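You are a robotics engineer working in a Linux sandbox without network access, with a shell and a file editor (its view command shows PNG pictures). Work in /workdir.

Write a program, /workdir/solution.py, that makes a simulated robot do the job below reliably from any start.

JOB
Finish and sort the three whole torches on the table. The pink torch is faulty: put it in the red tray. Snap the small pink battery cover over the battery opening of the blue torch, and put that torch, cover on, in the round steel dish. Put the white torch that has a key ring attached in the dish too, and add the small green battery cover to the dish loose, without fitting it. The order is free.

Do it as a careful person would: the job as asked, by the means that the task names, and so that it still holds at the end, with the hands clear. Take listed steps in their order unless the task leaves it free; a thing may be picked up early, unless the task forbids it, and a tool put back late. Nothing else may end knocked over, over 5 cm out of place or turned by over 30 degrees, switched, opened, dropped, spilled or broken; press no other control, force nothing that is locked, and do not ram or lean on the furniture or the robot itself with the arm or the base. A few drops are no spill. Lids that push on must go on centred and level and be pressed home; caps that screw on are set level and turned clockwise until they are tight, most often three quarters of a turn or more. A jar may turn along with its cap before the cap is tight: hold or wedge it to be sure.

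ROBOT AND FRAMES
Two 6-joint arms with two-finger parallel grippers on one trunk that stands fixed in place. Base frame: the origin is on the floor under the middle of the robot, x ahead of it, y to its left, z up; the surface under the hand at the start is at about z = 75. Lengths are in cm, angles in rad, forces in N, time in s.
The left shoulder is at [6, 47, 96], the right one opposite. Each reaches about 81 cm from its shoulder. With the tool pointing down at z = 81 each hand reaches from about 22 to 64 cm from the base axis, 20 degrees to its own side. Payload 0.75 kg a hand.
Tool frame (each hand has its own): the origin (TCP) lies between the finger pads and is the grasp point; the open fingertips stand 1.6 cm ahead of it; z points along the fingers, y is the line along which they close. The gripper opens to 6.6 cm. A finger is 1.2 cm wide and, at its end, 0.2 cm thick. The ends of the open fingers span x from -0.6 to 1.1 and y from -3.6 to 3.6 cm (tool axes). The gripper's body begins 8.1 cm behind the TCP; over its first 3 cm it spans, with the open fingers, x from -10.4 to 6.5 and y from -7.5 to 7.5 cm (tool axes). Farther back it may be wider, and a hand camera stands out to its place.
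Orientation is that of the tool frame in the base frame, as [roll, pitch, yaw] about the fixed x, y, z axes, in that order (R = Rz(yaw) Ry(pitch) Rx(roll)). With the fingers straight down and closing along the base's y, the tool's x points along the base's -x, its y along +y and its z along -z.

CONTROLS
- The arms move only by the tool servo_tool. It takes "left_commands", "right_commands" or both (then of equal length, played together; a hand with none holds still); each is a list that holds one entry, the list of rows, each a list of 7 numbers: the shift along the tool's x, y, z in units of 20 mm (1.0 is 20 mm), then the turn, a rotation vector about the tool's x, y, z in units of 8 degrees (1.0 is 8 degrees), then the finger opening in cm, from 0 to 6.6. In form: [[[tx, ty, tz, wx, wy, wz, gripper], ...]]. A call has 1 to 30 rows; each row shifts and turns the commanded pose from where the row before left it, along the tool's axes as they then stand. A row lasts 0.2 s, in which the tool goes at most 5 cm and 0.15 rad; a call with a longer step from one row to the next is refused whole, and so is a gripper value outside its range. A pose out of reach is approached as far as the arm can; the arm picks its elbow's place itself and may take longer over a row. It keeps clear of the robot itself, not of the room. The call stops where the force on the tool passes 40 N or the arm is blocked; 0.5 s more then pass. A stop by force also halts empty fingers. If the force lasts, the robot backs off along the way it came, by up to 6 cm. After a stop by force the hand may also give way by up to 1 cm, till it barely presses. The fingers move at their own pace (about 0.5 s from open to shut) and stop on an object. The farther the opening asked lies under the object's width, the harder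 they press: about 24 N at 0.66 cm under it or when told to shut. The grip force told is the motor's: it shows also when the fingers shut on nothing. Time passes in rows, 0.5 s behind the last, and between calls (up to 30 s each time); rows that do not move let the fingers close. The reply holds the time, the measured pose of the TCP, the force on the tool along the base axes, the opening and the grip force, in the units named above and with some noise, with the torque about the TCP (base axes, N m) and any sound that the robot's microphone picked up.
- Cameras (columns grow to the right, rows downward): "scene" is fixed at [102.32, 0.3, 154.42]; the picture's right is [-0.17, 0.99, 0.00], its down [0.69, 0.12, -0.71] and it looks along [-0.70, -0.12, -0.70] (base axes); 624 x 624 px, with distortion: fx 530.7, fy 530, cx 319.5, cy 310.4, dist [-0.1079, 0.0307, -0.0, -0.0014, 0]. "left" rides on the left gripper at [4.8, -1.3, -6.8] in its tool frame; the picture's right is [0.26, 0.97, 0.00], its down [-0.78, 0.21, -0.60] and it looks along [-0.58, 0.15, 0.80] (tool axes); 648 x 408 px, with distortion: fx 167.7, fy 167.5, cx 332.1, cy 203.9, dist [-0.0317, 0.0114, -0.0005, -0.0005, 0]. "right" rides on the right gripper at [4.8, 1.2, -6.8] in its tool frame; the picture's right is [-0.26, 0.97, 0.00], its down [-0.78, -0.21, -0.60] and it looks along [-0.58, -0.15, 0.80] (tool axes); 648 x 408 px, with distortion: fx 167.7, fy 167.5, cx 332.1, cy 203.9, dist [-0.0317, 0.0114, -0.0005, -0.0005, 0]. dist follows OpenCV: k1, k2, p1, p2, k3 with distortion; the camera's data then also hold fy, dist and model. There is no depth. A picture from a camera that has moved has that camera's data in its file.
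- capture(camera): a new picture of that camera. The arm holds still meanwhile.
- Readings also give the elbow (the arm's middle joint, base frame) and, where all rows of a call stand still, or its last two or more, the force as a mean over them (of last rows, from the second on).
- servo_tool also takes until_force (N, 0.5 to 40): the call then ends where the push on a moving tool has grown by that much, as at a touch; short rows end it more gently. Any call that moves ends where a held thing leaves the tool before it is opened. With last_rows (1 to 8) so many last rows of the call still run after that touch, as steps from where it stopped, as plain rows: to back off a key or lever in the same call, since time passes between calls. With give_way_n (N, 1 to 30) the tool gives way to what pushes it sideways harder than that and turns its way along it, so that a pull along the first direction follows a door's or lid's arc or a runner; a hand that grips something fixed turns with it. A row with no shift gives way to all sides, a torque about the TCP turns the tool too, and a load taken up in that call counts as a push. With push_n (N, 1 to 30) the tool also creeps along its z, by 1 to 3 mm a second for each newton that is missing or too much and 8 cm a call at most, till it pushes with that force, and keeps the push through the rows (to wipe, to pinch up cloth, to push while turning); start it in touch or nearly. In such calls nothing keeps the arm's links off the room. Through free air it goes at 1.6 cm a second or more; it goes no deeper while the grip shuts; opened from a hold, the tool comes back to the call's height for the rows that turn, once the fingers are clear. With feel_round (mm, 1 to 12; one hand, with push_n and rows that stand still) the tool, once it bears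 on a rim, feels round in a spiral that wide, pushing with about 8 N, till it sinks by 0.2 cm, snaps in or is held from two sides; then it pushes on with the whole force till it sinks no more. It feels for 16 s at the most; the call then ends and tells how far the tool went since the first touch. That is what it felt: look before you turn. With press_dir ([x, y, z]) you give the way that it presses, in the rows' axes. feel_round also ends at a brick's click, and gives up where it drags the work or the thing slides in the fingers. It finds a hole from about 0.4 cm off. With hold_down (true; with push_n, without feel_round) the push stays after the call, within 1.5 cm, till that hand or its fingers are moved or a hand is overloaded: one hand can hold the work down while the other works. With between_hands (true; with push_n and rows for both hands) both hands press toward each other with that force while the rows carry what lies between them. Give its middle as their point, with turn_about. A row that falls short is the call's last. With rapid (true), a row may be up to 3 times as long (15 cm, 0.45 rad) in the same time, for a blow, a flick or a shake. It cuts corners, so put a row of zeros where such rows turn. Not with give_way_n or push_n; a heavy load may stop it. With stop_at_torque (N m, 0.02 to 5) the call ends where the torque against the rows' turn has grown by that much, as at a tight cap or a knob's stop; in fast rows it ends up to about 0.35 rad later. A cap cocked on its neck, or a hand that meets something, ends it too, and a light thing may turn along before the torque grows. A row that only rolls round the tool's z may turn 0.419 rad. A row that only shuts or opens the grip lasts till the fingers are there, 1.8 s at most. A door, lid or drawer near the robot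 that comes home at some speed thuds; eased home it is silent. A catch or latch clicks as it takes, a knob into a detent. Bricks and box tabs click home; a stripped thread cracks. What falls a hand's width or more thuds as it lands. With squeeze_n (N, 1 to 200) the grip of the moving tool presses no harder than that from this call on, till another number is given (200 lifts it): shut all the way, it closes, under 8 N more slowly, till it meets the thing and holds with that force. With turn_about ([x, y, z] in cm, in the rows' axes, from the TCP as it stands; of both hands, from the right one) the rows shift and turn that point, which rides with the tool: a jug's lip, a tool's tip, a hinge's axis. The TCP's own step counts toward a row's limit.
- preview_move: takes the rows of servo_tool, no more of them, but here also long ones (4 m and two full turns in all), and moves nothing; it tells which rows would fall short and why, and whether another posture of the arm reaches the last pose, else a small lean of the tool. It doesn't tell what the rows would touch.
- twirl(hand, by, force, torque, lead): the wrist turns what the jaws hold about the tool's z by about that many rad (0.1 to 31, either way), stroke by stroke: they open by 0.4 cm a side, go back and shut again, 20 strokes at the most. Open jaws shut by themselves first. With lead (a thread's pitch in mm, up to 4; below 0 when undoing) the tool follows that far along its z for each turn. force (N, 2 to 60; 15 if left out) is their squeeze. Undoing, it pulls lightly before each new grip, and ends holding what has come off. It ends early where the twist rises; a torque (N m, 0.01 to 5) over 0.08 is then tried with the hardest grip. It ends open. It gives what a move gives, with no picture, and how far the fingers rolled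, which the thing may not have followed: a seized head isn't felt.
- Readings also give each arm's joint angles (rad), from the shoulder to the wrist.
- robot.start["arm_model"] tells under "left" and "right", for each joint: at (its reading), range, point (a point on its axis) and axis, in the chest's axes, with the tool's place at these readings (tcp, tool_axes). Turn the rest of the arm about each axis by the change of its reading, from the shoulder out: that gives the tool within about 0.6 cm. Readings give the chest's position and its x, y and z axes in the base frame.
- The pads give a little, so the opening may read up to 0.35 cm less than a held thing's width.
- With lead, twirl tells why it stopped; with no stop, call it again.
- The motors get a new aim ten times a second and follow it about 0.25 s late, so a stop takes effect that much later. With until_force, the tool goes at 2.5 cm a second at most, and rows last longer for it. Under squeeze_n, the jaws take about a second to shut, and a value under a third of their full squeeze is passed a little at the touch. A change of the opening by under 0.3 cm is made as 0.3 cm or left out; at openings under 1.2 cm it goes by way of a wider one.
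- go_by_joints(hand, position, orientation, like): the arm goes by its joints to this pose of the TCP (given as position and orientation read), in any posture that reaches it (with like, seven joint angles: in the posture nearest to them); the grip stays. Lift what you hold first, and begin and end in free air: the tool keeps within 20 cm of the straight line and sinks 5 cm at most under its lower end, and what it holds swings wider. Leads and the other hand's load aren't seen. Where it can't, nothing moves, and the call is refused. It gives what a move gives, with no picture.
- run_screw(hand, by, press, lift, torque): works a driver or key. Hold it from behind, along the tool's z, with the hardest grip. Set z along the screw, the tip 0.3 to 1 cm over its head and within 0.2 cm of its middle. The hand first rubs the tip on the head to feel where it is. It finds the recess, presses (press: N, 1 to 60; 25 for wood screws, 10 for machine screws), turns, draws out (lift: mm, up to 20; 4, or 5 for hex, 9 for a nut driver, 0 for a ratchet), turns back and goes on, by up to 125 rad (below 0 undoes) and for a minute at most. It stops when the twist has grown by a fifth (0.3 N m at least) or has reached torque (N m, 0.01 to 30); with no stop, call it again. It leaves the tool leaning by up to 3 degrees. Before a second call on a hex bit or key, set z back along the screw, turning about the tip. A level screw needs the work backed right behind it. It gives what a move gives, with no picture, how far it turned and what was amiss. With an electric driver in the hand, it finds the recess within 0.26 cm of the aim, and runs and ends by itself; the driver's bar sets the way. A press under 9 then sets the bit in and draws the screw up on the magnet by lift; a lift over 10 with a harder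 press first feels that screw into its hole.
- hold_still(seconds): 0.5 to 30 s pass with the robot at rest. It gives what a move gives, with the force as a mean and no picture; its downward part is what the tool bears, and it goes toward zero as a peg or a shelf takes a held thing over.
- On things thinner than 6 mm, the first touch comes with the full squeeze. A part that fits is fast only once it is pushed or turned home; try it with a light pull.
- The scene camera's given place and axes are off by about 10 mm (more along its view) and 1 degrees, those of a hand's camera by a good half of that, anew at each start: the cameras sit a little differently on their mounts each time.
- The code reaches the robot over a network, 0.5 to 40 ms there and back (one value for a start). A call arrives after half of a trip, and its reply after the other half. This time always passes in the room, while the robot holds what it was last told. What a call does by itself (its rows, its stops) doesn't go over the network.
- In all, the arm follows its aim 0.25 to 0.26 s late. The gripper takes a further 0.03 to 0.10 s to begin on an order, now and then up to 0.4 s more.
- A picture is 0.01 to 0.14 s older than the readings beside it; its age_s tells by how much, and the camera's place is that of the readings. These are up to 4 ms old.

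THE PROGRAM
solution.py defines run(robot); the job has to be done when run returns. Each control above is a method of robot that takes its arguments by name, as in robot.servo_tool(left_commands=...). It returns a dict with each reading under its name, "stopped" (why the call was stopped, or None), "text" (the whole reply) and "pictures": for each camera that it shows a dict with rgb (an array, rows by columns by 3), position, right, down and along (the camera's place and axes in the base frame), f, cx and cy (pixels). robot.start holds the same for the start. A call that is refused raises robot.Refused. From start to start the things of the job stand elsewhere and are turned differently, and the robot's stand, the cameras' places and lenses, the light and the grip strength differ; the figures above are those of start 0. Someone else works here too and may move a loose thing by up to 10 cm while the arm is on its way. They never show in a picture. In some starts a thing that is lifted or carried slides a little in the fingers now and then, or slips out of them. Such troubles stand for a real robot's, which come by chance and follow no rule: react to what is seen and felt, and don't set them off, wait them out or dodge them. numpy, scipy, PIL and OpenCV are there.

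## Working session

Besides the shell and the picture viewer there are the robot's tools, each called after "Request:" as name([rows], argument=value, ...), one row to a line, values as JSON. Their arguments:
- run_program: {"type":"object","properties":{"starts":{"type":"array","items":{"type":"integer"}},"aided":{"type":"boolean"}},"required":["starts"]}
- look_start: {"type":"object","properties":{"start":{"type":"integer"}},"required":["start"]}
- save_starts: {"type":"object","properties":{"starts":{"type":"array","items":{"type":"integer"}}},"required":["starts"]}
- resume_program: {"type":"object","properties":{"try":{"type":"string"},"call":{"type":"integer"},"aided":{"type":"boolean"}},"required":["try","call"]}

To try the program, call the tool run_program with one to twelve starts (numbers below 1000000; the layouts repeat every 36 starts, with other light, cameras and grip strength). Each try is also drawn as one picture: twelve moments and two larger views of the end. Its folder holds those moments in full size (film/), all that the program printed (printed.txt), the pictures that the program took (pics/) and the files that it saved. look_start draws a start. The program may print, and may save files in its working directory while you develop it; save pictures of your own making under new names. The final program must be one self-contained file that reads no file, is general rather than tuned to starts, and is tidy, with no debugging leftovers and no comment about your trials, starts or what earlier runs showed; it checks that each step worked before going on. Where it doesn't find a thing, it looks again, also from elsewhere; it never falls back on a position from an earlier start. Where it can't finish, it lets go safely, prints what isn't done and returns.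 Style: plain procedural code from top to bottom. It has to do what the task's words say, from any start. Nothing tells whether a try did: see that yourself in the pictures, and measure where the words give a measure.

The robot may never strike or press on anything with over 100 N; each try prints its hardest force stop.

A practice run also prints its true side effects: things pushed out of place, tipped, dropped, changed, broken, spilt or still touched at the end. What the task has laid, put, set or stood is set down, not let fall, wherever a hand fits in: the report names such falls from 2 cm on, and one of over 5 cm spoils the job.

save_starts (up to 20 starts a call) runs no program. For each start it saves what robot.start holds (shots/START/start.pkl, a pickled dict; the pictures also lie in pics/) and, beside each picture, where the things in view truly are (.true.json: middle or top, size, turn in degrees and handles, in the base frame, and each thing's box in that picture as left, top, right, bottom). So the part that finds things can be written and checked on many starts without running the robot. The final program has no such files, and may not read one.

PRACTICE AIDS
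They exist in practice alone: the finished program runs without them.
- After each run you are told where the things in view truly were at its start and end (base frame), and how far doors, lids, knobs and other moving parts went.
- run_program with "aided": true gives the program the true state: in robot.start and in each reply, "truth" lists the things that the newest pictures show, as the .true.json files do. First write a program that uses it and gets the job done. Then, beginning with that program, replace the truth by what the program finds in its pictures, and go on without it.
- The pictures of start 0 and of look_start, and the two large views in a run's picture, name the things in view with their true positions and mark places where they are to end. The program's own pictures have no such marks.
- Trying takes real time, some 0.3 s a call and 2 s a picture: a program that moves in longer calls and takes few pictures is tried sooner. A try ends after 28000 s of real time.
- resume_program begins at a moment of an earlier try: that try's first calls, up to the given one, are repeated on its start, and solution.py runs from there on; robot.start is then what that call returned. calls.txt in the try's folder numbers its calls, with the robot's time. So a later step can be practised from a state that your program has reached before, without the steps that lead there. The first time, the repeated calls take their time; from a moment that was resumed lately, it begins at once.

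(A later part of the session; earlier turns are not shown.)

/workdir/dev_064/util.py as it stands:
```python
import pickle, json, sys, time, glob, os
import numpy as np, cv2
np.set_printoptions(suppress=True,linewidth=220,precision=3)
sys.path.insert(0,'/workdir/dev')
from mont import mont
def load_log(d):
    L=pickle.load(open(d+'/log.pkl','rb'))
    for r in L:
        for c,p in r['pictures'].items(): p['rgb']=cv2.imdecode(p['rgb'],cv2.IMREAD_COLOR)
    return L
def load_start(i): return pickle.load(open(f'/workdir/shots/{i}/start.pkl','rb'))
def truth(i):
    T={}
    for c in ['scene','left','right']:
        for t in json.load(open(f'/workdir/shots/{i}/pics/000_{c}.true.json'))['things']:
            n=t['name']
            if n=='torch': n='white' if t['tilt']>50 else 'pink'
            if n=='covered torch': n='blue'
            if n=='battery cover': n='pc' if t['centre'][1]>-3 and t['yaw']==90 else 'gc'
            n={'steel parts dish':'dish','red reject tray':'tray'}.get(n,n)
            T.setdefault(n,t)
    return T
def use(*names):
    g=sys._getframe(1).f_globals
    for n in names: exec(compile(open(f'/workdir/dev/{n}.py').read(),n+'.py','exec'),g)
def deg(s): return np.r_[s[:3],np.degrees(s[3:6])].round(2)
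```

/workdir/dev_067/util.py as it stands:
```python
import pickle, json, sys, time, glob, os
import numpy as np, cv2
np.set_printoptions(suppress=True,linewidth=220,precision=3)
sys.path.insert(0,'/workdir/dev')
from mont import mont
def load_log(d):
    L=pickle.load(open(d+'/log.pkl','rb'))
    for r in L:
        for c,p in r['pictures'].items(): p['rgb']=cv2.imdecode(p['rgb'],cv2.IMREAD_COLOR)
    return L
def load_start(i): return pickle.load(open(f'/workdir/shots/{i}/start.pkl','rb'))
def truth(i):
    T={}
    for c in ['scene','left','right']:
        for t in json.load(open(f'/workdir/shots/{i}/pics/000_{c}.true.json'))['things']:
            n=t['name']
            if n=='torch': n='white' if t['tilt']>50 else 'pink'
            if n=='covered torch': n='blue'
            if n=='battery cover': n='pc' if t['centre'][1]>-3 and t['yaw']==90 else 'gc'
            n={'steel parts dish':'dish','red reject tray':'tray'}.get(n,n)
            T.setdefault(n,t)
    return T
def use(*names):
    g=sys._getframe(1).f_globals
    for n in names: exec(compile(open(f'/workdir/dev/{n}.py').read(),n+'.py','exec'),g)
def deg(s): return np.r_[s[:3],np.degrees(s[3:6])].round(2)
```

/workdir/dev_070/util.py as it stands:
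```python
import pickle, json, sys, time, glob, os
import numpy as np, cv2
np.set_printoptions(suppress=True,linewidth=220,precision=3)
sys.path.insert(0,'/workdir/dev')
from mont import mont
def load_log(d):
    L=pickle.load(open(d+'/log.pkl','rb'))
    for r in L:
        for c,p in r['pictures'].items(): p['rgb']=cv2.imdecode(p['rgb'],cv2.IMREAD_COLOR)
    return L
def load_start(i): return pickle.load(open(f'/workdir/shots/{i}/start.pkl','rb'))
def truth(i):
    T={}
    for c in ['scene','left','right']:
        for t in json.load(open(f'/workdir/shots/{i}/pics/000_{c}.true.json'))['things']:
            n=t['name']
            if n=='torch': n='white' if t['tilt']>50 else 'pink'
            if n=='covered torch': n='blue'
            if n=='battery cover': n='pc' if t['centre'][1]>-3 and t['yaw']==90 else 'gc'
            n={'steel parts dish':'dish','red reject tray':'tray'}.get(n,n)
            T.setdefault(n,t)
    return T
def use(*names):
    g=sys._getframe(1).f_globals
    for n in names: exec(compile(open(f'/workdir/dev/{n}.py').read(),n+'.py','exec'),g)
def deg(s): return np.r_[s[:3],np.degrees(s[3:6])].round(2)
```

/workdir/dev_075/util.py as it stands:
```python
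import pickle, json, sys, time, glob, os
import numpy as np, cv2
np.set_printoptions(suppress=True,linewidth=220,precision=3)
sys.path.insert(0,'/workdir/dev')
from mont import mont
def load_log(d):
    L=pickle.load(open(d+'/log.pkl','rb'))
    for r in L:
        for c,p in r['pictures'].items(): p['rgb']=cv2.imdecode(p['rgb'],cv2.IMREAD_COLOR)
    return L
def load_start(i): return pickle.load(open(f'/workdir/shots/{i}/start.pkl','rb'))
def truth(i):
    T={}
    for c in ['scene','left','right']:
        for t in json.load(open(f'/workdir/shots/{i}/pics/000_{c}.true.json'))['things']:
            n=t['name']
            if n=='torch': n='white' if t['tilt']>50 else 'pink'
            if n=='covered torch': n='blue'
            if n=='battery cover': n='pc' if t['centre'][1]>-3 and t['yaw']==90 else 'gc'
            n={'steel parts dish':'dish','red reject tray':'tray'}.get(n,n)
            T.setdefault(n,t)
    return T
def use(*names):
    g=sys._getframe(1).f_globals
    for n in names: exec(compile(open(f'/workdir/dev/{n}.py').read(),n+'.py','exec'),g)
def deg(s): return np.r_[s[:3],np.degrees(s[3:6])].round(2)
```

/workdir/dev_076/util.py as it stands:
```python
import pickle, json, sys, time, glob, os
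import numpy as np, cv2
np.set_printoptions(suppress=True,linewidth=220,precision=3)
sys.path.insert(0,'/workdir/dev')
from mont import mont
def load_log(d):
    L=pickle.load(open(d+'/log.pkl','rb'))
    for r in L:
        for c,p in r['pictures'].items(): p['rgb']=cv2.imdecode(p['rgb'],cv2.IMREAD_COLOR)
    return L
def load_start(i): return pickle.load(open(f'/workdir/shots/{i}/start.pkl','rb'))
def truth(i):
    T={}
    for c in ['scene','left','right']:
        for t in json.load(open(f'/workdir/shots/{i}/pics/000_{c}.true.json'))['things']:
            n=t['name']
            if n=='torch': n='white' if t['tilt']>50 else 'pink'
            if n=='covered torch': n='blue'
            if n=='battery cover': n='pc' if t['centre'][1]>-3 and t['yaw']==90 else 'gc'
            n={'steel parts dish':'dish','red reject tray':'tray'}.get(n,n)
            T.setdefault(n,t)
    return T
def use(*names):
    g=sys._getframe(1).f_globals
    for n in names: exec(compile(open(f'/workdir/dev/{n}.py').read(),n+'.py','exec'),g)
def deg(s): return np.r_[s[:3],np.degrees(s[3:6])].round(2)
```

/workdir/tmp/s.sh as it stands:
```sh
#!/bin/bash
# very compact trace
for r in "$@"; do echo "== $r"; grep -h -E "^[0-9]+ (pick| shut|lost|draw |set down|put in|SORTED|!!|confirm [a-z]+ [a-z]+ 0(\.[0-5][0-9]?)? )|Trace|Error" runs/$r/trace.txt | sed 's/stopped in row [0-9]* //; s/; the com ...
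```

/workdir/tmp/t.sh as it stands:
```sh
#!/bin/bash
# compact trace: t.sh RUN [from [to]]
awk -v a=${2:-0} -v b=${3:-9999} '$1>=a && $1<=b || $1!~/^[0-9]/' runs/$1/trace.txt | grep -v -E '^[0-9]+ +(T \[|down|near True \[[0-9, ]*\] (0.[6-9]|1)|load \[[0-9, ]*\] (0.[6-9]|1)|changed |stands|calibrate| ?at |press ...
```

```bash
cd /workdir; cat dev/geo.py dev/arm.py dev/kin.py; cat tmp/o.py tmp/v.py
```

```text
"""Finishes and sorts three torches with two arms.

The pink torch goes into the red tray; the green cover, the white torch and the blue torch go into the steel
dish, the blue one after its pink cover has been snapped on.

The arms' readings are millimetres off, so every picture from a hand is located on the table's print, and the
hand's true place is taken from that. Things are found by colour and silhouette and measured by their outline.

All state is kept in plain dicts:
  world   the robot, its "arms", the "things", the "map" of located pictures and the "sounds" heard so far
  arm     readings, the commanded "aim", what has been learnt about its errors, and its "load"
  thing   shape and colour, its "pose" (None while unknown) and the "vessel" it has been put in
  load    a grip, with the held "thing" and that thing's "pose" in the tool's frame
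  view    a picture with its lens and "pose"
Poses are 4 x 4 matrices in the base frame unless told otherwise; lengths are in cm, angles in rad.
"""
from itertools import product

import cv2
import numpy as np
from scipy.interpolate import PchipInterpolator
from scipy.ndimage import gaussian_filter1d
from scipy.optimize import least_squares
from scipy.spatial import cKDTree
from scipy.spatial.transform import Rotation

TABLE = 75.0            # height of the table top (cm)


# ---------------------------------------------------------------- poses and cameras

def frame(position, rotation=None):
    """A 4 x 4 pose."""
    pose = np.eye(4)
    pose[:3, 3] = position
    if rotation is not None:
        pose[:3, :3] = rotation
    return pose


def turn(vector):
    return Rotation.from_rotvec(vector).as_matrix()


def nudged(pose, step):
    """The pose shifted by step[:3] and turned in place by step[3:], both in the outer axes."""
    return frame(pose[:3, 3] + step[:3], turn(step[3:6]) @ pose[:3, :3])


def gap(start, end):
    """The step that takes one pose to the other (see nudged)."""
    spin = Rotation.from_matrix(end[:3, :3] @ start[:3, :3].T).as_rotvec()
    return np.r_[end[:3, 3] - start[:3, 3], spin]


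def distance(pose, other):
    """How far apart two poses are, seen from above."""
    return np.linalg.norm(pose[:2, 3] - other[:2, 3])


def carry(pose, points):
    return np.asarray(points, float) @ pose[:3, :3].T + pose[:3, 3]


def inv(pose):
    return frame(-pose[:3, :3].T @ pose[:3, 3], pose[:3, :3].T)


def make_view(picture):
    """A picture with its lens and the pose that the robot gives for its camera."""
    axes = np.column_stack([picture["right"], picture["down"], picture["along"]])
    pose = frame(picture["position"], Rotation.from_matrix(axes).as_matrix())
    lens = np.array([[picture["f"], 0, picture["cx"]],
                     [0, picture.get("fy", picture["f"]), picture["cy"]], [0, 0, 1]], float)
    return {"rgb": np.ascontiguousarray(picture["rgb"]), "lens": lens, "given": pose, "pose": pose.copy(),
            "dist": np.array(picture.get("dist", np.zeros(5)), float)}


def project(view, points, pose=None):
    """Pixels of points; those behind the camera land far outside the picture."""
    local = carry(inv(view["pose"] if pose is None else pose), points)
    depth = np.maximum(local[..., 2], 1e-3)
    x, y = np.clip(local[..., 0] / depth, -4, 4), np.clip(local[..., 1] / depth, -4, 4)
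    k1, k2, p1, p2, k3 = view["dist"]
    r2 = x * x + y * y
    radial = 1 + r2 * (k1 + r2 * (k2 + r2 * k3))
    u = x * radial + 2 * p1 * x * y + p2 * (r2 + 2 * x * x)
    v = y * radial + p1 * (r2 + 2 * y * y) + 2 * p2 * x * y
    lens = view["lens"]
    return np.stack([lens[0, 0] * u + lens[0, 2], lens[1, 1] * v + lens[1, 2]], -1)


def rays(view, pixels):
    """Viewing directions of pixels in the camera's axes, at depth 1."""
    pixels = np.asarray(pixels, float).reshape(-1, 1, 2)
    flat = cv2.undistortPointsIter(pixels, view["lens"], view["dist"], None, None,
                                   (cv2.TERM_CRITERIA_COUNT, 30, 0))[:, 0]
    return np.c_[flat, np.ones(len(flat))]


def on_level(pose, directions, z):
    """Where the rays of a camera meet the level z."""
    outward = directions @ pose[:3, :3].T
    reach = (z - pose[2, 3]) / np.minimum(outward[:, 2], -1e-3)
    return pose[:3, 3] + outward * reach[:, None]


def sample(image, pixels):
    pixels = pixels.astype(np.float32)
    return cv2.remap(image, pixels[..., 0], pixels[..., 1], cv2.INTER_LINEAR, borderMode=cv2.BORDER_REPLICATE)


def inside(view, pixels, margin=2):
    height, width = view["rgb"].shape[:2]
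    return ((pixels[..., 0] > margin) & (pixels[..., 0] < width - 1 - margin)
            & (pixels[..., 1] > margin) & (pixels[..., 1] < height - 1 - margin))


def level_grid(corner, shape, cell, z):
    """Points of a grid on the level z: rows go along x, columns along y."""
    x, y = np.meshgrid(corner[0] + cell * np.arange(shape[0]), corner[1] + cell * np.arange(shape[1]), indexing="ij")
    return np.stack([x, y, np.full_like(x, z)], -1)


# ---------------------------------------------------------------- moving an arm
# The joints are soft and have friction: a joint rests `sag` off its aim, and trails it by `band`
# against the way it last went. Both are learnt while moving and taken out of the commands.
# `drift` is the step from the pose that is read to where the hand camera shows the tool to be.

STRAIGHT_DOWN = np.diag([-1.0, 1.0, -1.0])
JOINT_STEP = np.array([0.05, 0.045, 0.06, 0.09, 0.09, 0.13])      # rad in one row
WIDE = 6.6


def make_arm(robot, side, sounds):
    chain = make_chain(robot.start, side)
    arm = {"robot": robot, "side": side, "chain": chain, "joints": chain["at"], "grip": WIDE, "drift": np.zeros(6),
           "sag": np.array([0, 0.012, 0.005, 0, 0, 0]), "band": np.array([3, 17, 9, 7, 4, 3]) / 1000,
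           "doubt": np.tile(np.diag([0.008, 0.004]) ** 2, (6, 1, 1)), "sounds": sounds, "load": None}
    take_readings(arm, robot.start)
    arm["aim"] = arm["read"]
    arm["mount"] = arm["given mount"] = inv(arm["read"]) @ make_view(robot.start["pictures"][side])["given"]
    return arm


def take_readings(arm, reply):
    side = arm["side"]
    arm["read"] = frame(reply[side + "_position"], Rotation.from_euler("xyz", reply[side + "_orientation"]).as_matrix())
    angles = np.array(reply[side + "_joint angles"])[arm["chain"]["real"]]
    solved = solve_joints(arm["chain"], arm["read"], angles)
    arm["joints"] = angles if solved is None else solved
    arm["opening"], arm["force"] = reply[side + "_opening"], np.array(reply[side + "_force"])


def tool_pose(arm):
    """Where the tool truly is."""
    return nudged(arm["read"], arm["drift"])


def hand(position, yaw, lean=(0, 0)):
    """A tool pose: fingers down and turned by yaw, then leant so that they point toward lean (x, y in rad)."""
    return frame(position, turn([lean[1], -lean[0], 0]) @ turn([0, 0, yaw]) @ STRAIGHT_DOWN)


def yaw_and_lean(pose):
    along = pose[:3, 2]
    flat = np.linalg.norm(along[:2])
    lean = along[:2] / max(flat, 1e-9) * np.arctan2(flat, -along[2])
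    upright = turn([-lean[1], lean[0], 0]) @ pose[:3, :3] @ STRAIGHT_DOWN
    return np.arctan2(upright[1, 0], upright[0, 0]), lean


def wrapped(angle):
    return (angle + np.pi) % (2 * np.pi) - np.pi


def raised(pose, height):
    return frame(pose[:3, 3] + [0, 0, height], pose[:3, :3])


def backed(pose, length):
    return pose @ frame([0, 0, -length])


def within_range(chain, angles, margin):
    return angles is not None and bool(np.all((angles > chain["range"][:, 0] + margin)
                                              & (angles < chain["range"][:, 1] - margin)))


def shoulder(arm):
    """Where the arm's upright axis stands."""
    return arm["chain"]["points"][0, :2]


def stretch(arm, pose):
    """How far the wrist is from the shoulder at a tool pose, as a share of the straight arm."""
    root, elbow, _, wrist = arm["chain"]["points"][1:5]
    back = carry(inv(arm["chain"]["tool"]), wrist)
    length = np.linalg.norm(elbow - root) + np.linalg.norm(wrist - elbow)
    return np.linalg.norm(carry(pose, back) - root) / length


def is_untwisted(angles):
    """Whether the wrist is bent its usual way, clear of the straight posture in which it flips."""
    return angles[4] > 0.2 and abs(angles[3]) < 1.6


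def joints_for(arm, pose):
    """The joint angles for a tool pose, or None where it is out of reach."""
    chain = arm["chain"]
    if stretch(arm, pose) > 0.985:
        return None
    outward = pose[:2, 3] - shoulder(arm)
    seed = np.array([np.arctan2(outward[1], outward[0]) * chain["axes"][0, 2], 0.5, 1.4, 0, 1.2, 0])
    upright = forward(chain, seed)
    seed[5] = wrapped(yaw_and_lean(pose)[0] - yaw_and_lean(upright[0])[0]) * np.sign(upright[1][5, 5])
    angles = solve_joints(chain, pose, seed)
    if angles is not None:
        angles[5] = wrapped(angles[5])
    return angles if within_range(chain, angles, 0.12) and is_untwisted(angles) else None


def joint_path(arm, start, angles, end, step):
    """Joint angles along the straight way between two read poses, with the wrist turning whichever
    way its range allows; None where there is no such way."""
    (yaw, lean), (end_yaw, end_lean) = yaw_and_lean(start), yaw_and_lean(end)
    short = wrapped(end_yaw - yaw)
    for swing in (short, short - np.copysign(2 * np.pi, short)):
        count = int(np.ceil(max(np.linalg.norm(end[:3, 3] - start[:3, 3]) / step, abs(swing) / 0.12,
                                np.linalg.norm(end_lean - lean) / 0.07, 1)))
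        path = [angles]
        for part in np.arange(1, count + 1) / count:
            pose = hand(start[:3, 3] + part * (end[:3, 3] - start[:3, 3]), yaw + part * swing,
                        lean + part * (end_lean - lean))
            solved = solve_joints(arm["chain"], pose, path[-1])
            if not (within_range(arm["chain"], solved, 0.01) or part < 0.2 and solved is not None):
                break
            pieces = int(np.ceil(max(np.max(np.abs(solved - path[-1]) / JOINT_STEP), 1)))
            path += list(np.linspace(path[-1], solved, pieces + 1)[1:])
        else:
            return path[1:]
    return None


def rows_between(start, aims, grip):
    """servo_tool rows that take the commanded pose through the aims, and the pose after each row."""
    rows, poses = [], []
    for aim in aims:
        whole = gap(start, aim)
        count = int(np.ceil(max(np.linalg.norm(whole[:3]) / 4.8, np.linalg.norm(whole[3:]) / 0.145, 1)))
        for _ in range(count):
            step = start[:3, :3].T @ (whole / count).reshape(2, 3).T
            rows.append([*map(float, step[:, 0] / 2), *map(float, step[:, 1] / np.radians(8)), float(grip)])
            start = nudged(start, whole / count)
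            poses.append(start)
    return rows, poses


def send(arm, aims, **options):
    """Commands the aims one after the other; tells whether all were played."""
    rows, poses = rows_between(arm["aim"], aims, arm["grip"])
    for first in range(0, len(rows), 30):
        try:
            reply = arm["robot"].servo_tool(**{arm["side"] + "_commands": [rows[first:first + 30]]}, **options)
        except arm["robot"].Refused:
            return False
        take_readings(arm, reply)
        arm["aim"] = poses[:first + 30][-1]
        arm["sounds"] += [line for line in reply["text"].splitlines() if line.startswith("heard")]
        if reply["stopped"] or "out of reach" in reply["text"]:
            arm["aim"] = arm["read"] if reply["stopped"] else forward(arm["chain"], arm["joints"] - arm["sag"])[0]
            arm["doubt"][:, 0, 0] += 0.01 ** 2
            return False
    return True


def follow(arm, path):
    """Leads the joints along a path, ahead by their friction, then eases the aims to where they rest."""
    start, anchor, way, aims = arm["joints"], arm["joints"], np.zeros(6), []
    for angles in path:
        moving = np.abs(angles - anchor) > 0.0008
        way = np.where(moving, np.sign(angles - anchor), way)
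        anchor = np.where(moving, angles, anchor)
        led = angles - arm["sag"] + way * arm["band"]
        aims.append(forward(arm["chain"], led)[0])
    if not send(arm, aims + [aims[-1]] * 3 + [forward(arm["chain"], path[-1] - arm["sag"])[0]]):
        return False
    travel = min(np.abs(path[-1] - start)[:5].max(), 0.5)
    arm["doubt"] += np.diag([0.02 * travel + 0.0005, 0.004 * travel + 0.0002]) ** 2
    for joint in np.flatnonzero(way):
        sight, doubt = np.array([1, -way[joint]]), arm["doubt"][joint]
        surprise = arm["joints"][joint] - path[-1][joint]
        gain = doubt @ sight / (sight @ doubt @ sight + 0.002 ** 2)
        arm["sag"][joint] += gain[0] * surprise
        arm["band"][joint] = max(arm["band"][joint] + gain[1] * surprise, 0.001)
        doubt -= np.outer(gain, sight @ doubt)
    return True


def move(arm, *poses, step=2.0):
    """Takes the tool through true poses in straight lines; tells whether it got through."""
    start, path = arm["read"], [arm["joints"]]
    for pose in poses:
        end = nudged(pose, -arm["drift"])
        piece = joint_path(arm, start, path[-1], end, step)
        if piece is None:
            return False
        start, path = end, path + piece
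    return follow(arm, path[1:])


def settle(arm, pose, tolerance=0.08, moves=3):
    """Moves to a pose again and again until the readings agree with it; tells whether the moves got through."""
    for _ in range(moves):
        if not move(arm, pose):
            return False
        if np.linalg.norm(gap(tool_pose(arm), pose)[:3]) < tolerance:
            break
    return True


def creep(arm, pose):
    """Edges down to a nearby pose in small corrections, which friction upsets least."""
    for _ in range(12):
        miss = gap(tool_pose(arm), pose)
        if np.linalg.norm(miss[:2]) < 0.05 and miss[2] > -0.12:
            return
        step = np.r_[0.5 * miss[:2], np.clip(0.6 * miss[2], -0.2, 0.15), 0.15 * miss[3:]]
        if not send(arm, [nudged(arm["aim"], step)]):
            return


def relax(arm):
    """Stops pushing on whatever the tool touches."""
    follow(arm, [arm["joints"]])


def set_grip(arm, opening, squeeze=200):
    """Opens or shuts the fingers, with the arm at rest."""
    arm["grip"] = min(opening, WIDE)
    if not send(arm, [arm["aim"]] * (3 if squeeze > 8 else 8), squeeze_n=squeeze):
        relax(arm)


# ---------------------------------------------------------------- arm kinematics

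def make_chain(start, side):
    """The arm's six real joints in the base frame."""
    model = start["arm_model"][side]
    chest = frame(start["chest position"], np.array(start["chest axes"], float).T)
    real = [i for i, axis in enumerate(model["axis"]) if np.linalg.norm(axis) > 0.5]
    axes = np.array(model["axis"], float)[real] @ chest[:3, :3].T
    tool = frame(model["tcp"], Rotation.from_matrix(np.array(model["tool_axes"], float).T).as_matrix())
    return {"real": real, "at": np.array(model["at"])[real], "range": np.array(model["range"])[real],
            "points": carry(chest, np.array(model["point"])[real]), "tool": chest @ tool,
            "axes": axes / np.linalg.norm(axes, axis=1, keepdims=True)}


def forward(chain, angles):
    """The tool's pose at these joint angles, and its Jacobian (cm and rad per rad)."""
    moved, points, axes = np.eye(4), [], []
    for point, axis, change in zip(chain["points"], chain["axes"], angles - chain["at"]):
        points.append(carry(moved, point))
        axes.append(moved[:3, :3] @ axis)
        spin = cv2.Rodrigues(axis * change)[0]
        moved = moved @ frame(point - spin @ point, spin)
    tool = moved @ chain["tool"]
    return tool, np.c_[np.cross(axes, tool[:3, 3] - np.array(points)), axes].T


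def solve_joints(chain, pose, seed):
    """Joint angles near the seed that give the pose, or None."""
    angles, weight = np.array(seed, float), np.array([1, 1, 1, 20, 20, 20])
    for _ in range(40):
        tool, jacobian = forward(chain, angles)
        miss = gap(tool, pose) * weight
        if np.linalg.norm(miss) < 0.003:
            return angles
        jacobian = jacobian * weight[:, None]
        step = np.linalg.solve(jacobian.T @ jacobian + 0.5 * np.eye(6), jacobian.T @ miss)
        angles += step / max(1, np.abs(step).max() / 0.4)
    return None
import sys,re,glob; sys.path.insert(0,'/workdir/dev')
from util import *
use('geo','kin','arm','reg','fing','shape','models','col','find','see','plan','act','job')
def trace(*a): pass
_c={}
def runlog(d):
    if d not in _c:
        _c.clear(); _c[d]=(pickle.load(open(f'/workdir/runs/{d}/log.pkl','rb')),pickle.load(open(f'/workdir/runs/{d}/views.pkl','rb')))
    return _c[d]
def getview(d,n):
    L,V=runlog(d); cam,p=list(L[n]['pictures'].items())[0]; v=make_view(dict(p,rgb=cv2.imdecode(p['rgb'],cv2.IMREAD_COLOR)))
    v['pose']=V['map'][0]['pose'] if cam=='scene' else V['views'][n]['pose']; return v
def parse(l):
    x=list(map(float,re.findall(r'-?[\d.]+',l[l.index('<'):l.index('>')]))); return frame(x[:3],Rotation.from_euler('xyz',x[3:],degrees=True).as_matrix())
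def crop(v,img,pt,w=60,size=300,poses=(),shape=None):
    c=project(v,np.array(pt,float)); s=size/w
    M=np.float32([[s,0,size/2-s*c[0]],[0,s,size/2-s*c[1]]])
    if img.ndim==2: img=cv2.cvtColor(np.uint8(np.clip(img,0,255)),cv2.COLOR_GRAY2BGR)
    else: img=np.ascontiguousarray(img[...,::-1])
    o=cv2.warpAffine(img,M,(size,size),flags=cv2.INTER_CUBIC)
    for q,col in zip(poses,((0,255,255),(0,0,255),(0,255,0))):
        for p in project(v,carry(q,outline(shape,q,v)[:,:3])): cv2.circle(o,tuple(np.int32(M@[*p,1])),1,col,-1)
    return o
def sp(p): return '%s %s'%(p[:3,3].round(2),np.degrees(Rotation.from_matrix(p[:3,:3]).as_euler('xyz')).round(0)) if p is not None else None
import warnings; warnings.filterwarnings("ignore",message="Gimbal")
import sys,glob; sys.path.insert(0,'/workdir/dev')
from util import *
# usage: v.py rundir cols call[:x0,y0,w] ...   (call index as in trace)
d=glob.glob('runs/'+sys.argv[1]+'*')[0]; L=pickle.load(open(d+'/log.pkl','rb')); ims=[]
for a in sys.argv[3:]:
    n,*c=a.split(':'); r=L[int(n)]
    for cam,p in r['pictures'].items():
        i=cv2.imdecode(p['rgb'],cv2.IMREAD_COLOR)[...,::-1].copy()
        if c:
            x,y,w=map(int,c[0].split(',')); i=cv2.copyMakeBorder(i,400,400,400,400,0)[y+400-w//2:y+400+w//2,x+400-w//2:x+400+w//2]; i=cv2.resize(i,(420,420),interpolation=cv2.INTER_CUBIC)
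        cv2.putText(i,f'{n} {cam}',(2,14),0,0.5,(0,255,255),1); ims.append(i)
mont(ims,int(sys.argv[2]))
```

```bash
cd /workdir; W=170 tmp/t.sh 076_start94 190 235 | head -30; echo; W=170 tmp/t.sh 076_start93 60 170 | head -60
```

```text
190  hollow 0.0
193  shut 1.21 1.27 [-0.14  0.   -0.15 -0.   -0.4   0.  ]
194 !! stopped in row 5 (left hand): the held thing left the tool
194 lost pink cover 0.0
199   sight pink cover 0.92 <[33.93  2.77 75.  ] [-0. -0. 65.]>
199 set down blue torch <[34.   -6.   78.15] [60. 90.  0.]>
214   sight blue torch 0.77 <[34.1  -6.07 78.15] [ 109.   89. -133.]>
214   sight pink cover 0.92 <[33.93  2.76 75.  ] [-0. -0. 65.]>
214 SORTED blue torch False False
214 reach pink cover 0.3 0.3
217 confirm pink cover 0.88 [188] <[34.03  2.72 75.  ] [ 0. -0. 66.]>
217 pick left pink cover (0, 0, 0, -0.2) 1.27
223  hollow 0.0
224 reach pink cover 6.8 0.3
226 confirm pink cover 0.93 [198] <[34.02  2.69 75.  ] [ 0. -0. 66.]>
226 pick left pink cover (0, 0, 0, -0.2) 1.27
232  hollow 0.0

60  near True [159] 0.09 <[24.78 -9.73 75.  ] [ -0.  -0. -50.]>
64   sight green cover 0.88 <[ 19.27 -17.42  75.  ] [  0.   0. -97.]>
64 SORTED green cover False False
64 reach green cover 100.0 100.0
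65   sight green cover 0.88 <[ 19.27 -17.42  75.  ] [  0.   0. -97.]>
65 SORTED green cover False False
65 reach green cover 100.0 100.0
66   sight green cover 0.88 <[ 19.27 -17.42  75.  ] [  0.   0. -97.]>
66 SORTED green cover False False
66 reach white torch 2.0 2.0
69 confirm white torch 0.81 [138] <[ 65.22 -22.84  76.19] [-98.  -0. -67.]>
69 pick right white torch (0, 0, 21, 2.4) 2.77
79  shut 2.46 2.77 [-0.06 -0.   -0.16  0.    0.   -0.  ]
79 put in white torch <[ 52.55 -13.67  78.46] [-171.   -8.   14.]>
94   sight dish 0.9 <[ 51.26 -15.65  75.  ] [-0.  1. -0.]>
94 SORTED white torch True True
94 reach pink cover 0.2 0.2
97 confirm pink cover 0.93 [197] <[35.09  9.78 75.  ] [ 0. -0. 90.]>
97 pick left pink cover (0, 0, 0, -0.2) 1.27
103  hollow 0.019
104 reach pink cover 0.8 0.1
104 reach blue torch 100.0 0.6
106 confirm blue torch 0.9 [242] <[33.53 -0.55 76.48] [  0.   6. -16.]>
106 pick left blue torch (180, 15, 0, 2.2750000000000004) 2.6
116  shut 2.4 2.6 [-0.28 -0.   -0.36  0.   -0.3   0.  ]
116 set down blue torch <[30.   4.  76.5] [  0.   7. 105.]>
118  load [147] 0.43 [ 0.15 -0.07  0.38  5.4  -2.3   0.4 ]
122  load [110] 0.44 [ 0.09 -0.13  0.43  3.7  -1.8   0.5 ]
132   sight blue torch 0.91 <[31.78  4.2  76.2 ] [ 97.  -0. 124.]>
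132 reach blue torch 0.8 0.2
135 confirm blue torch 0.83 [219] <[31.82  4.18 76.21] [ 98.   0. 122.]>
135 pick right blue torch (0, 24, 0, -1.1) 3.27
142  shut 2.98 3.27 [-0.01 -0.   -0.07 -0.    0.1   0.  ]
142 set down blue torch <[34.    0.   78.15] [165.  90.   0.]>
145  load [64, 64] 0.4 [ 0.    0.12  0.06 -0.    0.2   1.4 ]
148  load [0, 0] 0.48 [ 0.01  0.1   0.07 -0.    0.2   0.8 ]
156 confirm blue torch 0.86 [281] <[34.23  0.22 78.19] [130.  89. -11.]>
158 confirm blue torch 0.92 [204] <[34.22  0.27 78.19] [-172.   89.   48.]>
158 reach blue torch 100.0 100.0
161   sight blue torch 0.81 <[34.08  0.23 78.15] [ -20.   89. -161.]>
164 confirm blue torch 0.96 [206] <[34.23  0.27 78.16] [-164.   89.   56.]>
164 pick right blue torch (0, 40, 0, -1.1) 2.36
```

```bash
cd /workdir; W=170 tmp/t.sh 076_start92 60 230 | head -70; echo;  W=400 tmp/s.sh 076_start85
```

```text
62  hollow 0.005
65 !! right hand out of reach, approached as far as the arm can: row 1 (row 1: the arm would meet the robot's body; short by 0.3 cm and 0.0 rad)
65  shut 2.69 1.27 [ 0.24  0.    0.23 -0.    1.    0.  ]
70   sight green cover 0.91 <[ 22.87 -11.98  75.  ] [   0.    0. -125.]>
70 SORTED green cover False False
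70 reach green cover 5.3 3.1
73 confirm green cover 0.91 [342] <[ 22.97 -12.01  75.  ] [  -0.    0. -124.]>
73 pick right green cover (0, 24, 0, -0.2) 1.27
79  hollow 0.003
82 !! right hand out of reach, approached as far as the arm can: row 1 (row 1: the arm would meet the robot's body; short by 0.4 cm and 0.0 rad)
82  shut 2.69 1.27 [ 0.27 -0.    0.26  0.    0.8  -0.  ]
87   sight green cover 0.91 <[ 22.87 -11.99  75.  ] [   0.    0. -125.]>
87 SORTED green cover False False
87 reach green cover 7.8 3.2
90 confirm green cover 0.9 [195] <[ 22.96 -12.01  75.  ] [   0.    0. -125.]>
90 pick left green cover (0, 24, 0, -0.2) 1.27
96  hollow 0.006
100  shut 1.16 1.27 [-0.14  0.   -0.16 -0.   -0.7   0.  ]
100 set down green cover <[32. -2. 75.] [   0.    0. -120.]>
111 reach green cover 0.5 0.5
116 confirm green cover 0.82 [249] <[32.06 -1.94 75.  ] [   0.   -0. -120.]>
116 pick right green cover (0, 0, 0, -0.2) 1.27
122  hollow 0.0
126  shut 1.16 1.27 [-0.05  0.   -0.15 -0.   -0.2   0.  ]
126 put in green cover <[45.67 -6.6  77.37] [ 180.    9. -135.]>
127 !! stopped in row 12 (right hand): the held thing left the tool
127 lost green cover 0.0
132   sight dish 0.85 <[45.72 -6.55 75.  ] [-0.  1. -3.]>
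132   sight green cover 0.57 <[42.74 -5.09 75.  ] [ -0.  -0. -78.]>
133   sight green cover 0.56 <[42.72 -5.13 75.  ] [ -0.  -0. -77.]>
137   sight green cover 0.57 <[70.77 19.84 75.  ] [-0.  0. 69.]>
138   sight green cover 0.57 <[43.1  -5.94 75.  ] [ -0.  -0. -61.]>
151   sight green cover 0.57 <[70.77 19.84 75.  ] [-0.  0. 69.]>
151   sight green cover 0.57 <[43.1  -5.94 75.  ] [ -0.  -0. -61.]>
151 SORTED green cover False True
151 reach white torch 1.9 1.9
154 confirm white torch 0.77 [211] <[ 64.8  -22.51  76.18] [-98.  -1. -68.]>
154 pick right white torch (0, 0, 21, 2.4) 2.77
162  shut 2.45 2.77 [-0.04  0.    0.09 -0.    0.   -0.  ]
162 put in white torch <[43.3  -7.46 78.27] [ 180.    0. -120.]>
177   sight dish 0.82 <[45.72 -6.56 75.  ] [ -0.   1. -10.]>
177   sight white torch 0.75 <[43.81 -5.18 76.5 ] [   0.    6. -121.]>
177 SORTED white torch True True
177 reach pink cover 0.1 0.1
180 confirm pink cover 0.91 [166] <[35.17 10.25 75.  ] [ 0. -0. 90.]>
180 pick left pink cover (0, 0, 0, -0.2) 1.27
186  hollow 0.009
187 reach pink cover 2.5 0.1
187 reach blue torch 0.8 0.4
189 confirm blue torch 0.87 [157] <[27.98  9.59 76.49] [   0.    7. -117.]>
189 pick left blue torch (0, 24, 0, -1.1) 2.36
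199  shut 2.18 2.36 [ 0.02  0.    0.01 -0.   -0.2  -0.  ]
199 set down blue torch <[40.    2.   78.15] [165.  90.   0.]>
218 confirm blue torch 0.99 [12, 126] <[39.96  1.76 78.15] [  10.   90. -156.]>
218 pick right blue torch (0, 40, 0, -1.1) 2.36
228  shut 2.14 2.36 [ 0.02 -0.    0.06  0.    0.    0.  ]
229  window 0.48275948

== 076_start85
30 left pink-torch (180,15,15,2.2750000000000004) shut 2.38 PUT => True True
58 right green-cover (0,-12,0,-0.2) shut 2.18 => False False
75 right green-cover (180,-12,0,-0.2) shut 1.98 => False False
94 right green-cover (0,-24,0,-0.2) shut 2.15 => False False
114 right white-torch (0,15,15,2.475) shut 2.48 PUT => True True
142 left pink-cover (0,-12,0,-0.2)
153 right blue-torch (0,0,0,2.4) shut 2.44 SET
184 right blue-torch (0,24,0,-1.1) shut 2.94 SET
209 right blue-torch (0,40,0,-1.1) shut 2.15
234 left pink-cover (180,-24,0,-0.2) shut 1.16 [293 !! heard: snap] PUT => True True
315 right green-cover (180,-24,0,-0.2) shut 2.11 => False False
333 right green-cover (0,0,0,-0.2) shut 1.19 PUT => True True
```

```bash
cd /workdir; awk '$1>=50 && $1<=112 || $1>=310 && $1<=346' runs/076_start85/trace.txt | grep -v -E "changed|sight" | cut -c1-170; echo; awk '$1>=45 && $1<=66' runs/076_start92/trace.txt | grep -v -E "changed" | cut -c1-200;  awk '$1>=45 && $1<=64' runs/076_start93/trace.txt | grep -v -E "changed" | cut -c1-200
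```

```text
50  down 1.0 [ 0.01  0.09  0.14 -0.1   0.    0.2 ] [-4.   3.9 -2.4] 2.38
51  down 0.5 [ 0.1   0.08  0.25 -0.4  -0.1   0.2 ] [ 1.6 -0.4 -4.5] 2.38
52  down 0 [-0.03  0.   -0.02  0.2  -0.2   0.  ] [-1.6  1.2 -1.3] 2.38
56 SORTED pink torch True True
56 reach green cover 0.5 0.5
58 confirm green cover 0.92 [160] <[ 24.26 -30.4   75.  ] [ -0.  -0. -31.]>
58 pick right green cover (0, -12, 0, -0.2) 1.27
61  near True [169] 0.88 <[ 24.28 -30.43  75.  ] [ -0.  -0. -32.]>
64  near True [148] 0.89 <[ 24.29 -30.43  75.  ] [ -0.  -0. -32.]>
64  hollow 0.0
66  at [-0.14 -0.1  -0.03 -0.6   0.1   0.2 ] [-1.3 -2.9 23.6]
67  held back 2.51
69  shut 2.18 1.27 [-0.05  0.    0.04 -0.    0.2  -0.  ]
73 SORTED green cover False False
73 reach green cover 0.5 0.5
75 confirm green cover 0.92 [202] <[ 24.31 -30.44  75.  ] [  0.  -0. -32.]>
75 pick right green cover (180, -12, 0, -0.2) 1.27
78  near True [269] 1.0 <[ 24.32 -30.44  75.  ] [  0.  -0. -32.]>
81  near True [248] 1.0 <[ 24.32 -30.44  75.  ] [ -0.  -0. -32.]>
81  hollow 0.0
84  at [-0.14 -0.03 -0.04 -0.3   0.    0.  ] [-7.3 -7.2 21.2]
85  held back 2.81
87  shut 1.98 1.27 [ 0.09 -0.    0.06  0.   -0.1   0.  ]
91 SORTED green cover False False
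91 reach green cover 0.6 0.6
94 confirm green cover 0.86 [195] <[ 24.27 -30.4   75.  ] [ -0.  -0. -32.]>
94 pick right green cover (0, -24, 0, -0.2) 1.27
97  near True [185] 0.89 <[ 24.26 -30.41  75.  ] [ -0.  -0. -32.]>
100  near True [117] 0.89 <[ 24.28 -30.42  75.  ] [ -0.  -0. -32.]>
100  hollow 0.0
103  at [-0.09 -0.05 -0.02 -0.3   0.    0.1 ] [-3.1 -4.7 18.6]
104  held back 2.48
106  shut 2.15 1.27 [-0.04  0.    0.04 -0.    0.1   0.  ]
111 SORTED green cover False False
111 reach white torch 1.1 1.1
313   stands dish 0.93 [-0.02 -0.03]
313 SORTED blue torch True True
313 reach green cover 0.7 0.7
315 confirm green cover 0.93 [198] <[ 24.29 -30.43  75.  ] [ -0.  -0. -32.]>
315 pick right green cover (180, -24, 0, -0.2) 1.27
318  near True [220] 1.0 <[ 24.31 -30.45  75.  ] [  0.   0. -32.]>
321  near True [199] 1.0 <[ 24.31 -30.44  75.  ] [  0.  -0. -32.]>
321  hollow 0.015
324  at [-0.13 -0.08 -0.1  -0.4   0.3   0.  ] [-2.2 -5.  16.5]
325  held back 2.44
327  shut 2.11 1.27 [ 0.03 -0.    0.12  0.    0.1   0.  ]
331 SORTED green cover False False
331 reach green cover 2.8 2.8
333 confirm green cover 0.92 [10, 165] <[ 24.29 -30.42  75.  ] [ -0.  -0. -32.]>
333 pick right green cover (0, 0, 0, -0.2) 1.27
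336  near True [184] 1.0 <[ 24.3  -30.43  75.  ] [ -0.  -0. -31.]>
338  near True [148] 0.86 <[ 24.3  -30.42  75.  ] [ -0.  -0. -32.]>
338  hollow 0.0
341  at [-0.2  -0.18 -0.05 -0.2   0.5   0.2 ] [-5.1 -4.8  6.3]
342  shut 1.19 1.27 [-0.09  0.    0.05 -0.   -0.3  -0.  ]
342 put in green cover <[ 49.04 -15.35  77.39] [-172.   -3.  -30.]>
345   stands dish 0.6 [ 0.02 -0.09]

45  down 2.1 [ 0.05  0.03 -0.08  0.1   0.2   0.3 ] [-1.4  1.6 -2.1] 2.45
46  down 1.5 [-0.01  0.15  0.01  0.4   0.1  -0.1 ] [ 2.2 -2.6 -1.2] 2.45
47  down 1.0 [-0.04  0.   -0.05 -0.1   0.2  -0.1 ] [-0.4  1.  -2.8] 2.45
48  down 0.5 [ 0.15 -0.02  0.04 -0.1  -0.3   0.  ] [-4.4  3.  -4.2] 2.45
49  down 0 [ 0.04 -0.03 -0.01 -0.2  -0.1   0.1 ] [-0.4  1.4 -3.6] 2.45
53   sight tray 0.82 <[37.07 22.92 74.99] [ -1.  -1. 152.]>
53   sight pink torch 0.65 <[38.44 24.09 76.2 ] [-97.   0. -49.]>
53 SORTED pink torch True True
53 reach green cover 2.8 2.8
56 confirm green cover 0.92 [349] <[ 22.97 -12.02  75.  ] [  -0.    0. -124.]>
56 pick right green cover (0, 24, 0, -0.2) 1.27
59  near True [311] 1.0 <[ 22.97 -12.01  75.  ] [  -0.    0. -125.]>
62  near True [236] 0.93 <[ 22.97 -12.    75.  ] [  -0.    0. -124.]>
62  hollow 0.005
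65 !! right hand out of reach, approached as far as the arm can: row 1 (row 1: the arm would meet the robot's body; short by 0.3 cm and 0.0 rad)
65  at [-0.24 -0.18 -0.13 -0.8   0.6  -0.3 ] [0.7 0.8 4.8]
65  shut 2.69 1.27 [ 0.24  0.    0.23 -0.    1.    0.  ]
46  down 2.7 [-0.09 -0.12  0.05  0.   -0.1  -0.3 ] [-2.6  2.7 -0.8] 2.44
47  down 2.1 [ 0.06  0.16  0.14  0.   -0.1   0.1 ] [-3.4  1.  -1.3] 2.44
48  down 1.5 [-0.06  0.1  -0.12 -0.1  -0.    0.1 ] [-4.3  3.5 -1.7] 2.44
49  down 1.0 [-0.1   0.07 -0.02  0.2  -0.2   0.3 ] [-2.1  1.3 -2.5] 2.44
50  down 0.5 [-0.17 -0.   -0.07  0.    0.2  -0.1 ] [ 5.  -3.2 -1.4] 2.44
51  down 0 [ 0.04  0.1  -0.14  0.2  -0.1   0.1 ] [ 1.5 -3.2 -0.3] 2.44
55   sight tray 0.82 <[36.93 28.44 75.  ] [ -0.  -1. 143.]>
55   sight pink torch 0.76 <[35.99 26.04 76.2 ] [ 98.  -1. -26.]>
55 SORTED pink torch True True
55 reach green cover 1.1 1.1
57 confirm green cover 0.68 [213] <[24.96 -9.51 75.  ] [ -0.  -0. -67.]>
57 pick right green cover (0, -24, 0, -0.2) 1.27
60  near True [159] 0.09 <[24.78 -9.73 75.  ] [ -0.  -0. -50.]>
64   sight green cover 0.88 <[ 19.27 -17.42  75.  ] [  0.   0. -97.]>
64 SORTED green cover False False
64 reach green cover 100.0 100.0
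```

```bash
cd /workdir; W=170 tmp/t.sh 076_start94 232 300 | head -40
```

```text
232  hollow 0.0
236  shut 1.15 1.27 [ 0.09  0.   -0.14 -0.    0.2   0.  ]
236 set down pink cover <[30.  2. 75.] [ 0.  0. 75.]>
247 reach pink cover 0.8 0.4
247 reach blue torch 100.0 100.0
250   sight blue torch 0.79 <[34.1  -6.06 78.15] [ 110.   89. -133.]>
250 reach blue torch 100.0 100.0
251   sight blue torch 0.79 <[34.1  -6.06 78.15] [ 107.   89. -135.]>
251 reach blue torch 100.0 100.0
252   sight blue torch 0.78 <[34.1  -6.06 78.15] [ 108.   89. -134.]>
252 reach blue torch 100.0 100.0
253   sight blue torch 0.78 <[34.1  -6.07 78.15] [ 110.   89. -132.]>
253 reach blue torch 100.0 100.0
254   sight blue torch 0.78 <[34.1  -6.06 78.15] [ 106.   89. -136.]>
254 reach blue torch 100.0 100.0
255   sight blue torch 0.79 <[34.1  -6.06 78.15] [ 109.   89. -133.]>
255   sight pink cover 0.94 <[29.99  1.87 75.  ] [-0. -0. 75.]>
255 SORTED blue torch False False
255 reach pink cover 0.4 0.4
258 confirm pink cover 0.93 [196] <[30.06  1.84 75.  ] [ 0. -0. 75.]>
258 pick left pink cover (0, 0, 0, -0.2) 1.27
264  hollow 0.005
265 reach pink cover 0.8 0.4
265 reach blue torch 100.0 100.0
268   sight blue torch 0.78 <[34.1  -6.06 78.15] [ 108.   89. -134.]>
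268 reach blue torch 100.0 100.0
269   sight blue torch 0.78 <[34.11 -6.07 78.15] [ 110.   89. -132.]>
269 reach blue torch 100.0 100.0
270   sight blue torch 0.79 <[34.1  -6.06 78.15] [ 108.   89. -135.]>
270 reach blue torch 100.0 100.0
271   sight blue torch 0.78 <[34.1  -6.06 78.15] [ 108.   89. -134.]>
271 reach blue torch 100.0 100.0
272   sight blue torch 0.77 <[34.1  -6.06 78.15] [ 107.   89. -136.]>
272 reach blue torch 100.0 100.0
273   sight blue torch 0.77 <[34.1  -6.06 78.15] [ 110.   89. -133.]>
273 SORTED blue torch False False
273 reach pink cover 0.4 0.4
276 confirm pink cover 0.9 [195] <[30.06  1.84 75.  ] [ 0. -0. 75.]>
276 pick left pink cover (0, 0, 0, -0.2) 1.27
281  hollow 0.0
```

```bash
cd /workdir; for r in runs/07[3-6]_*; do grep -B1 -A1 "held back" $r/trace.txt | awk -v r=${r#runs/} '/ at /{f=$NF} /held back/{h=$NF} / shut/{print r, $1, f, h, $3}'; done; echo; grep -h -A3 hollow runs/07[5-6]_*/trace.txt | grep " at " | awk '{print $NF}' | tr -d ']' | sort -n | tr '\n' ' '
```

```text
073_start13 72 18.2] 2.21 1.2
075_start76 80 11.3] 1.95 1.17
075_start78 79 1.6] 1.55 1.18
075_start80 67 18.3] 2.18 1.75
076_start84 75 10.4] 1.36 1.17
076_start85 69 23.6] 2.51 2.18
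076_start85 87 21.2] 2.81 1.98
076_start85 106 18.6] 2.48 2.15
076_start85 327 16.5] 2.44 2.11
076_start88 79 7.8] 2.05 1.18
076_start95 70 9.6] 2.17 1.17

-1.3 -1.1 -0.5     0.1 1.1 1.6 1.6 1.7 1.7 1.7 2.1 2.4 2.7 2.7 3.1 3.2 3.4 3.6 3.6 3.8 3.9 3.9 4.3 4.4 4.4 4.4 4.5 4.6 4.6 4.7 4.7 4.8 4.9 5.5 5.7 5.8 6.1 6.1 6.3 6.3 7.1 7.8 7.8 9.6 10.4 10.8 11.3 11.4 16.5 18.3 18.6 21.2 23.6 
```

```bash
cd /workdir; python tmp/v.py 076_start93 3 57 60 64:300,200,260; ls runs/076_start93
```

```text
after274.pkl
after275.pkl
after276.pkl
after277.pkl
after278.pkl
after279.pkl
after280.pkl
after56.pkl
after65.pkl
after66.pkl
after67.pkl
after95.pkl
ahead.pkl
calls.txt
film
film.png
log.pkl
pics
printed.txt
solution.py
trace.txt
views.pkl
```

View /workdir/tmp/m.png

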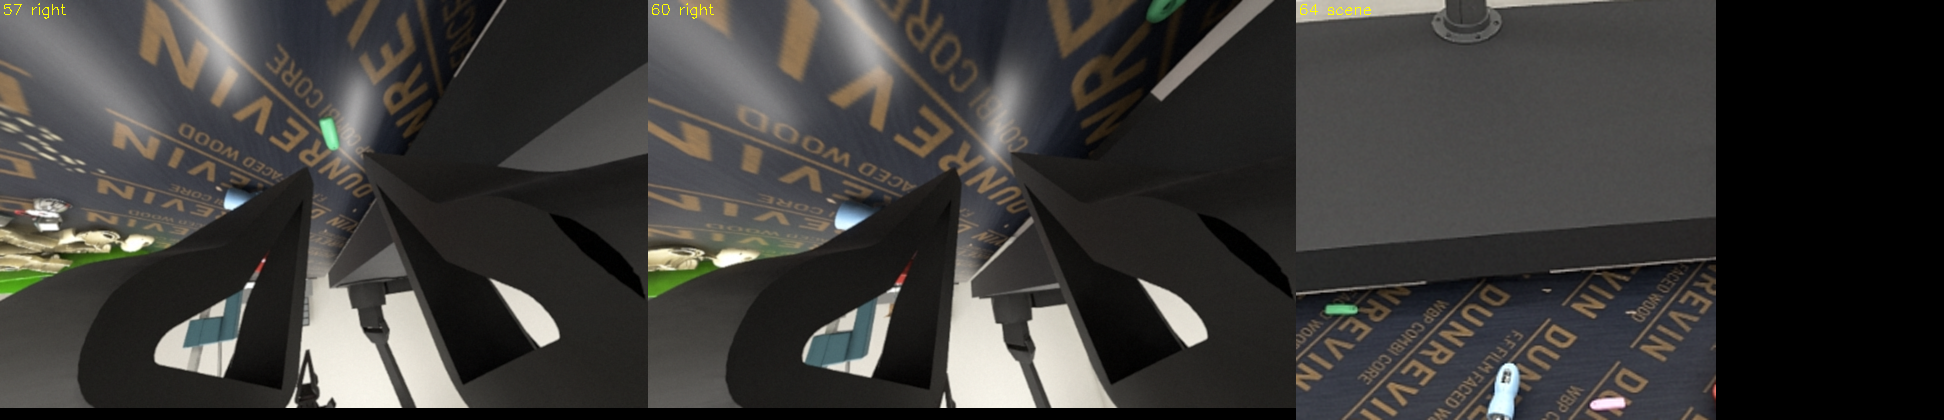

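```bash
cd /workdir; cat mk.sh final.sh; grep -l preview dev/*.py; cat dev/x9.py; grep -n "TIP" dev/fing.py | head -5; cat tmp/sub.py
```

```text
#!/bin/bash
cd /workdir/dev; cat geo.py kin.py arm.py reg.py fing.py shape.py models.py col.py find.py see.py plan.py act.py job.py spy.py ${1:+$1.py} > ../solution.py; cd ..; python -m py_compile solution.py
#!/bin/bash
cd /workdir/dev; cat geo.py kin.py arm.py reg.py fing.py shape.py models.py col.py find.py see.py plan.py act.py job.py | grep -v -E '^\s*trace\(|# trace$' > ${1:-../solution.py}; cd ..; python -m py_compile ${1:-solution.py}
dev/e9.py
dev/hook.py
dev/x3.py
dev/x4.py
dev/x9.py

def run(robot):
    import re
    arm=make_arm(robot,'right',[]); out=[]
    for yaw in (0,45,90,135,180,-45,-90,-135):
      ok=move(arm,hand([36,-36,92],np.radians(yaw)))
      for y in (-54,-47,-40,-33,-26,-15):
        line=[]
        for z in (76.6,80.1,85.6):
            goal=hand([34,y,z],np.radians(yaw))
            start=arm['aim']; rows=[]
            for p in [goal]+[frame([-k*0.7,0,0])@goal for k in range(1,30)]:
                w=gap(start,p); st=start[:3,:3].T@w.reshape(2,3).T; rows.append([*map(float,st[:,0]/2),*map(float,st[:,1]/np.radians(8)),2.7]); start=p
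            t=robot.preview_move(right_commands=[rows])['text']
            m=re.search(r'\(row (\d+): ([^;]*); short by ([\d.]+)',t)
            if m:
                x=34-(int(m[1])-1)*0.7+float(m[3]); out.append((frame([x-34,0,0])@goal,m[2])); line.append((round(x,1),m[2][-12:]))
            else: line.append(t[:30])
        print(yaw,ok,y,line)
    pickle.dump(out,open('guard.pkl','wb'))
8:TIP = 1.6               # the fingertips stand this far ahead of the tool's origin
def sub(f,a,b,n=1):
    s=open('/workdir/dev/'+f).read(); assert s.count(a)>=1,(f,a); open('/workdir/dev/'+f,'w').write(s.replace(a,b) if n==0 else s.replace(a,b,n))
```

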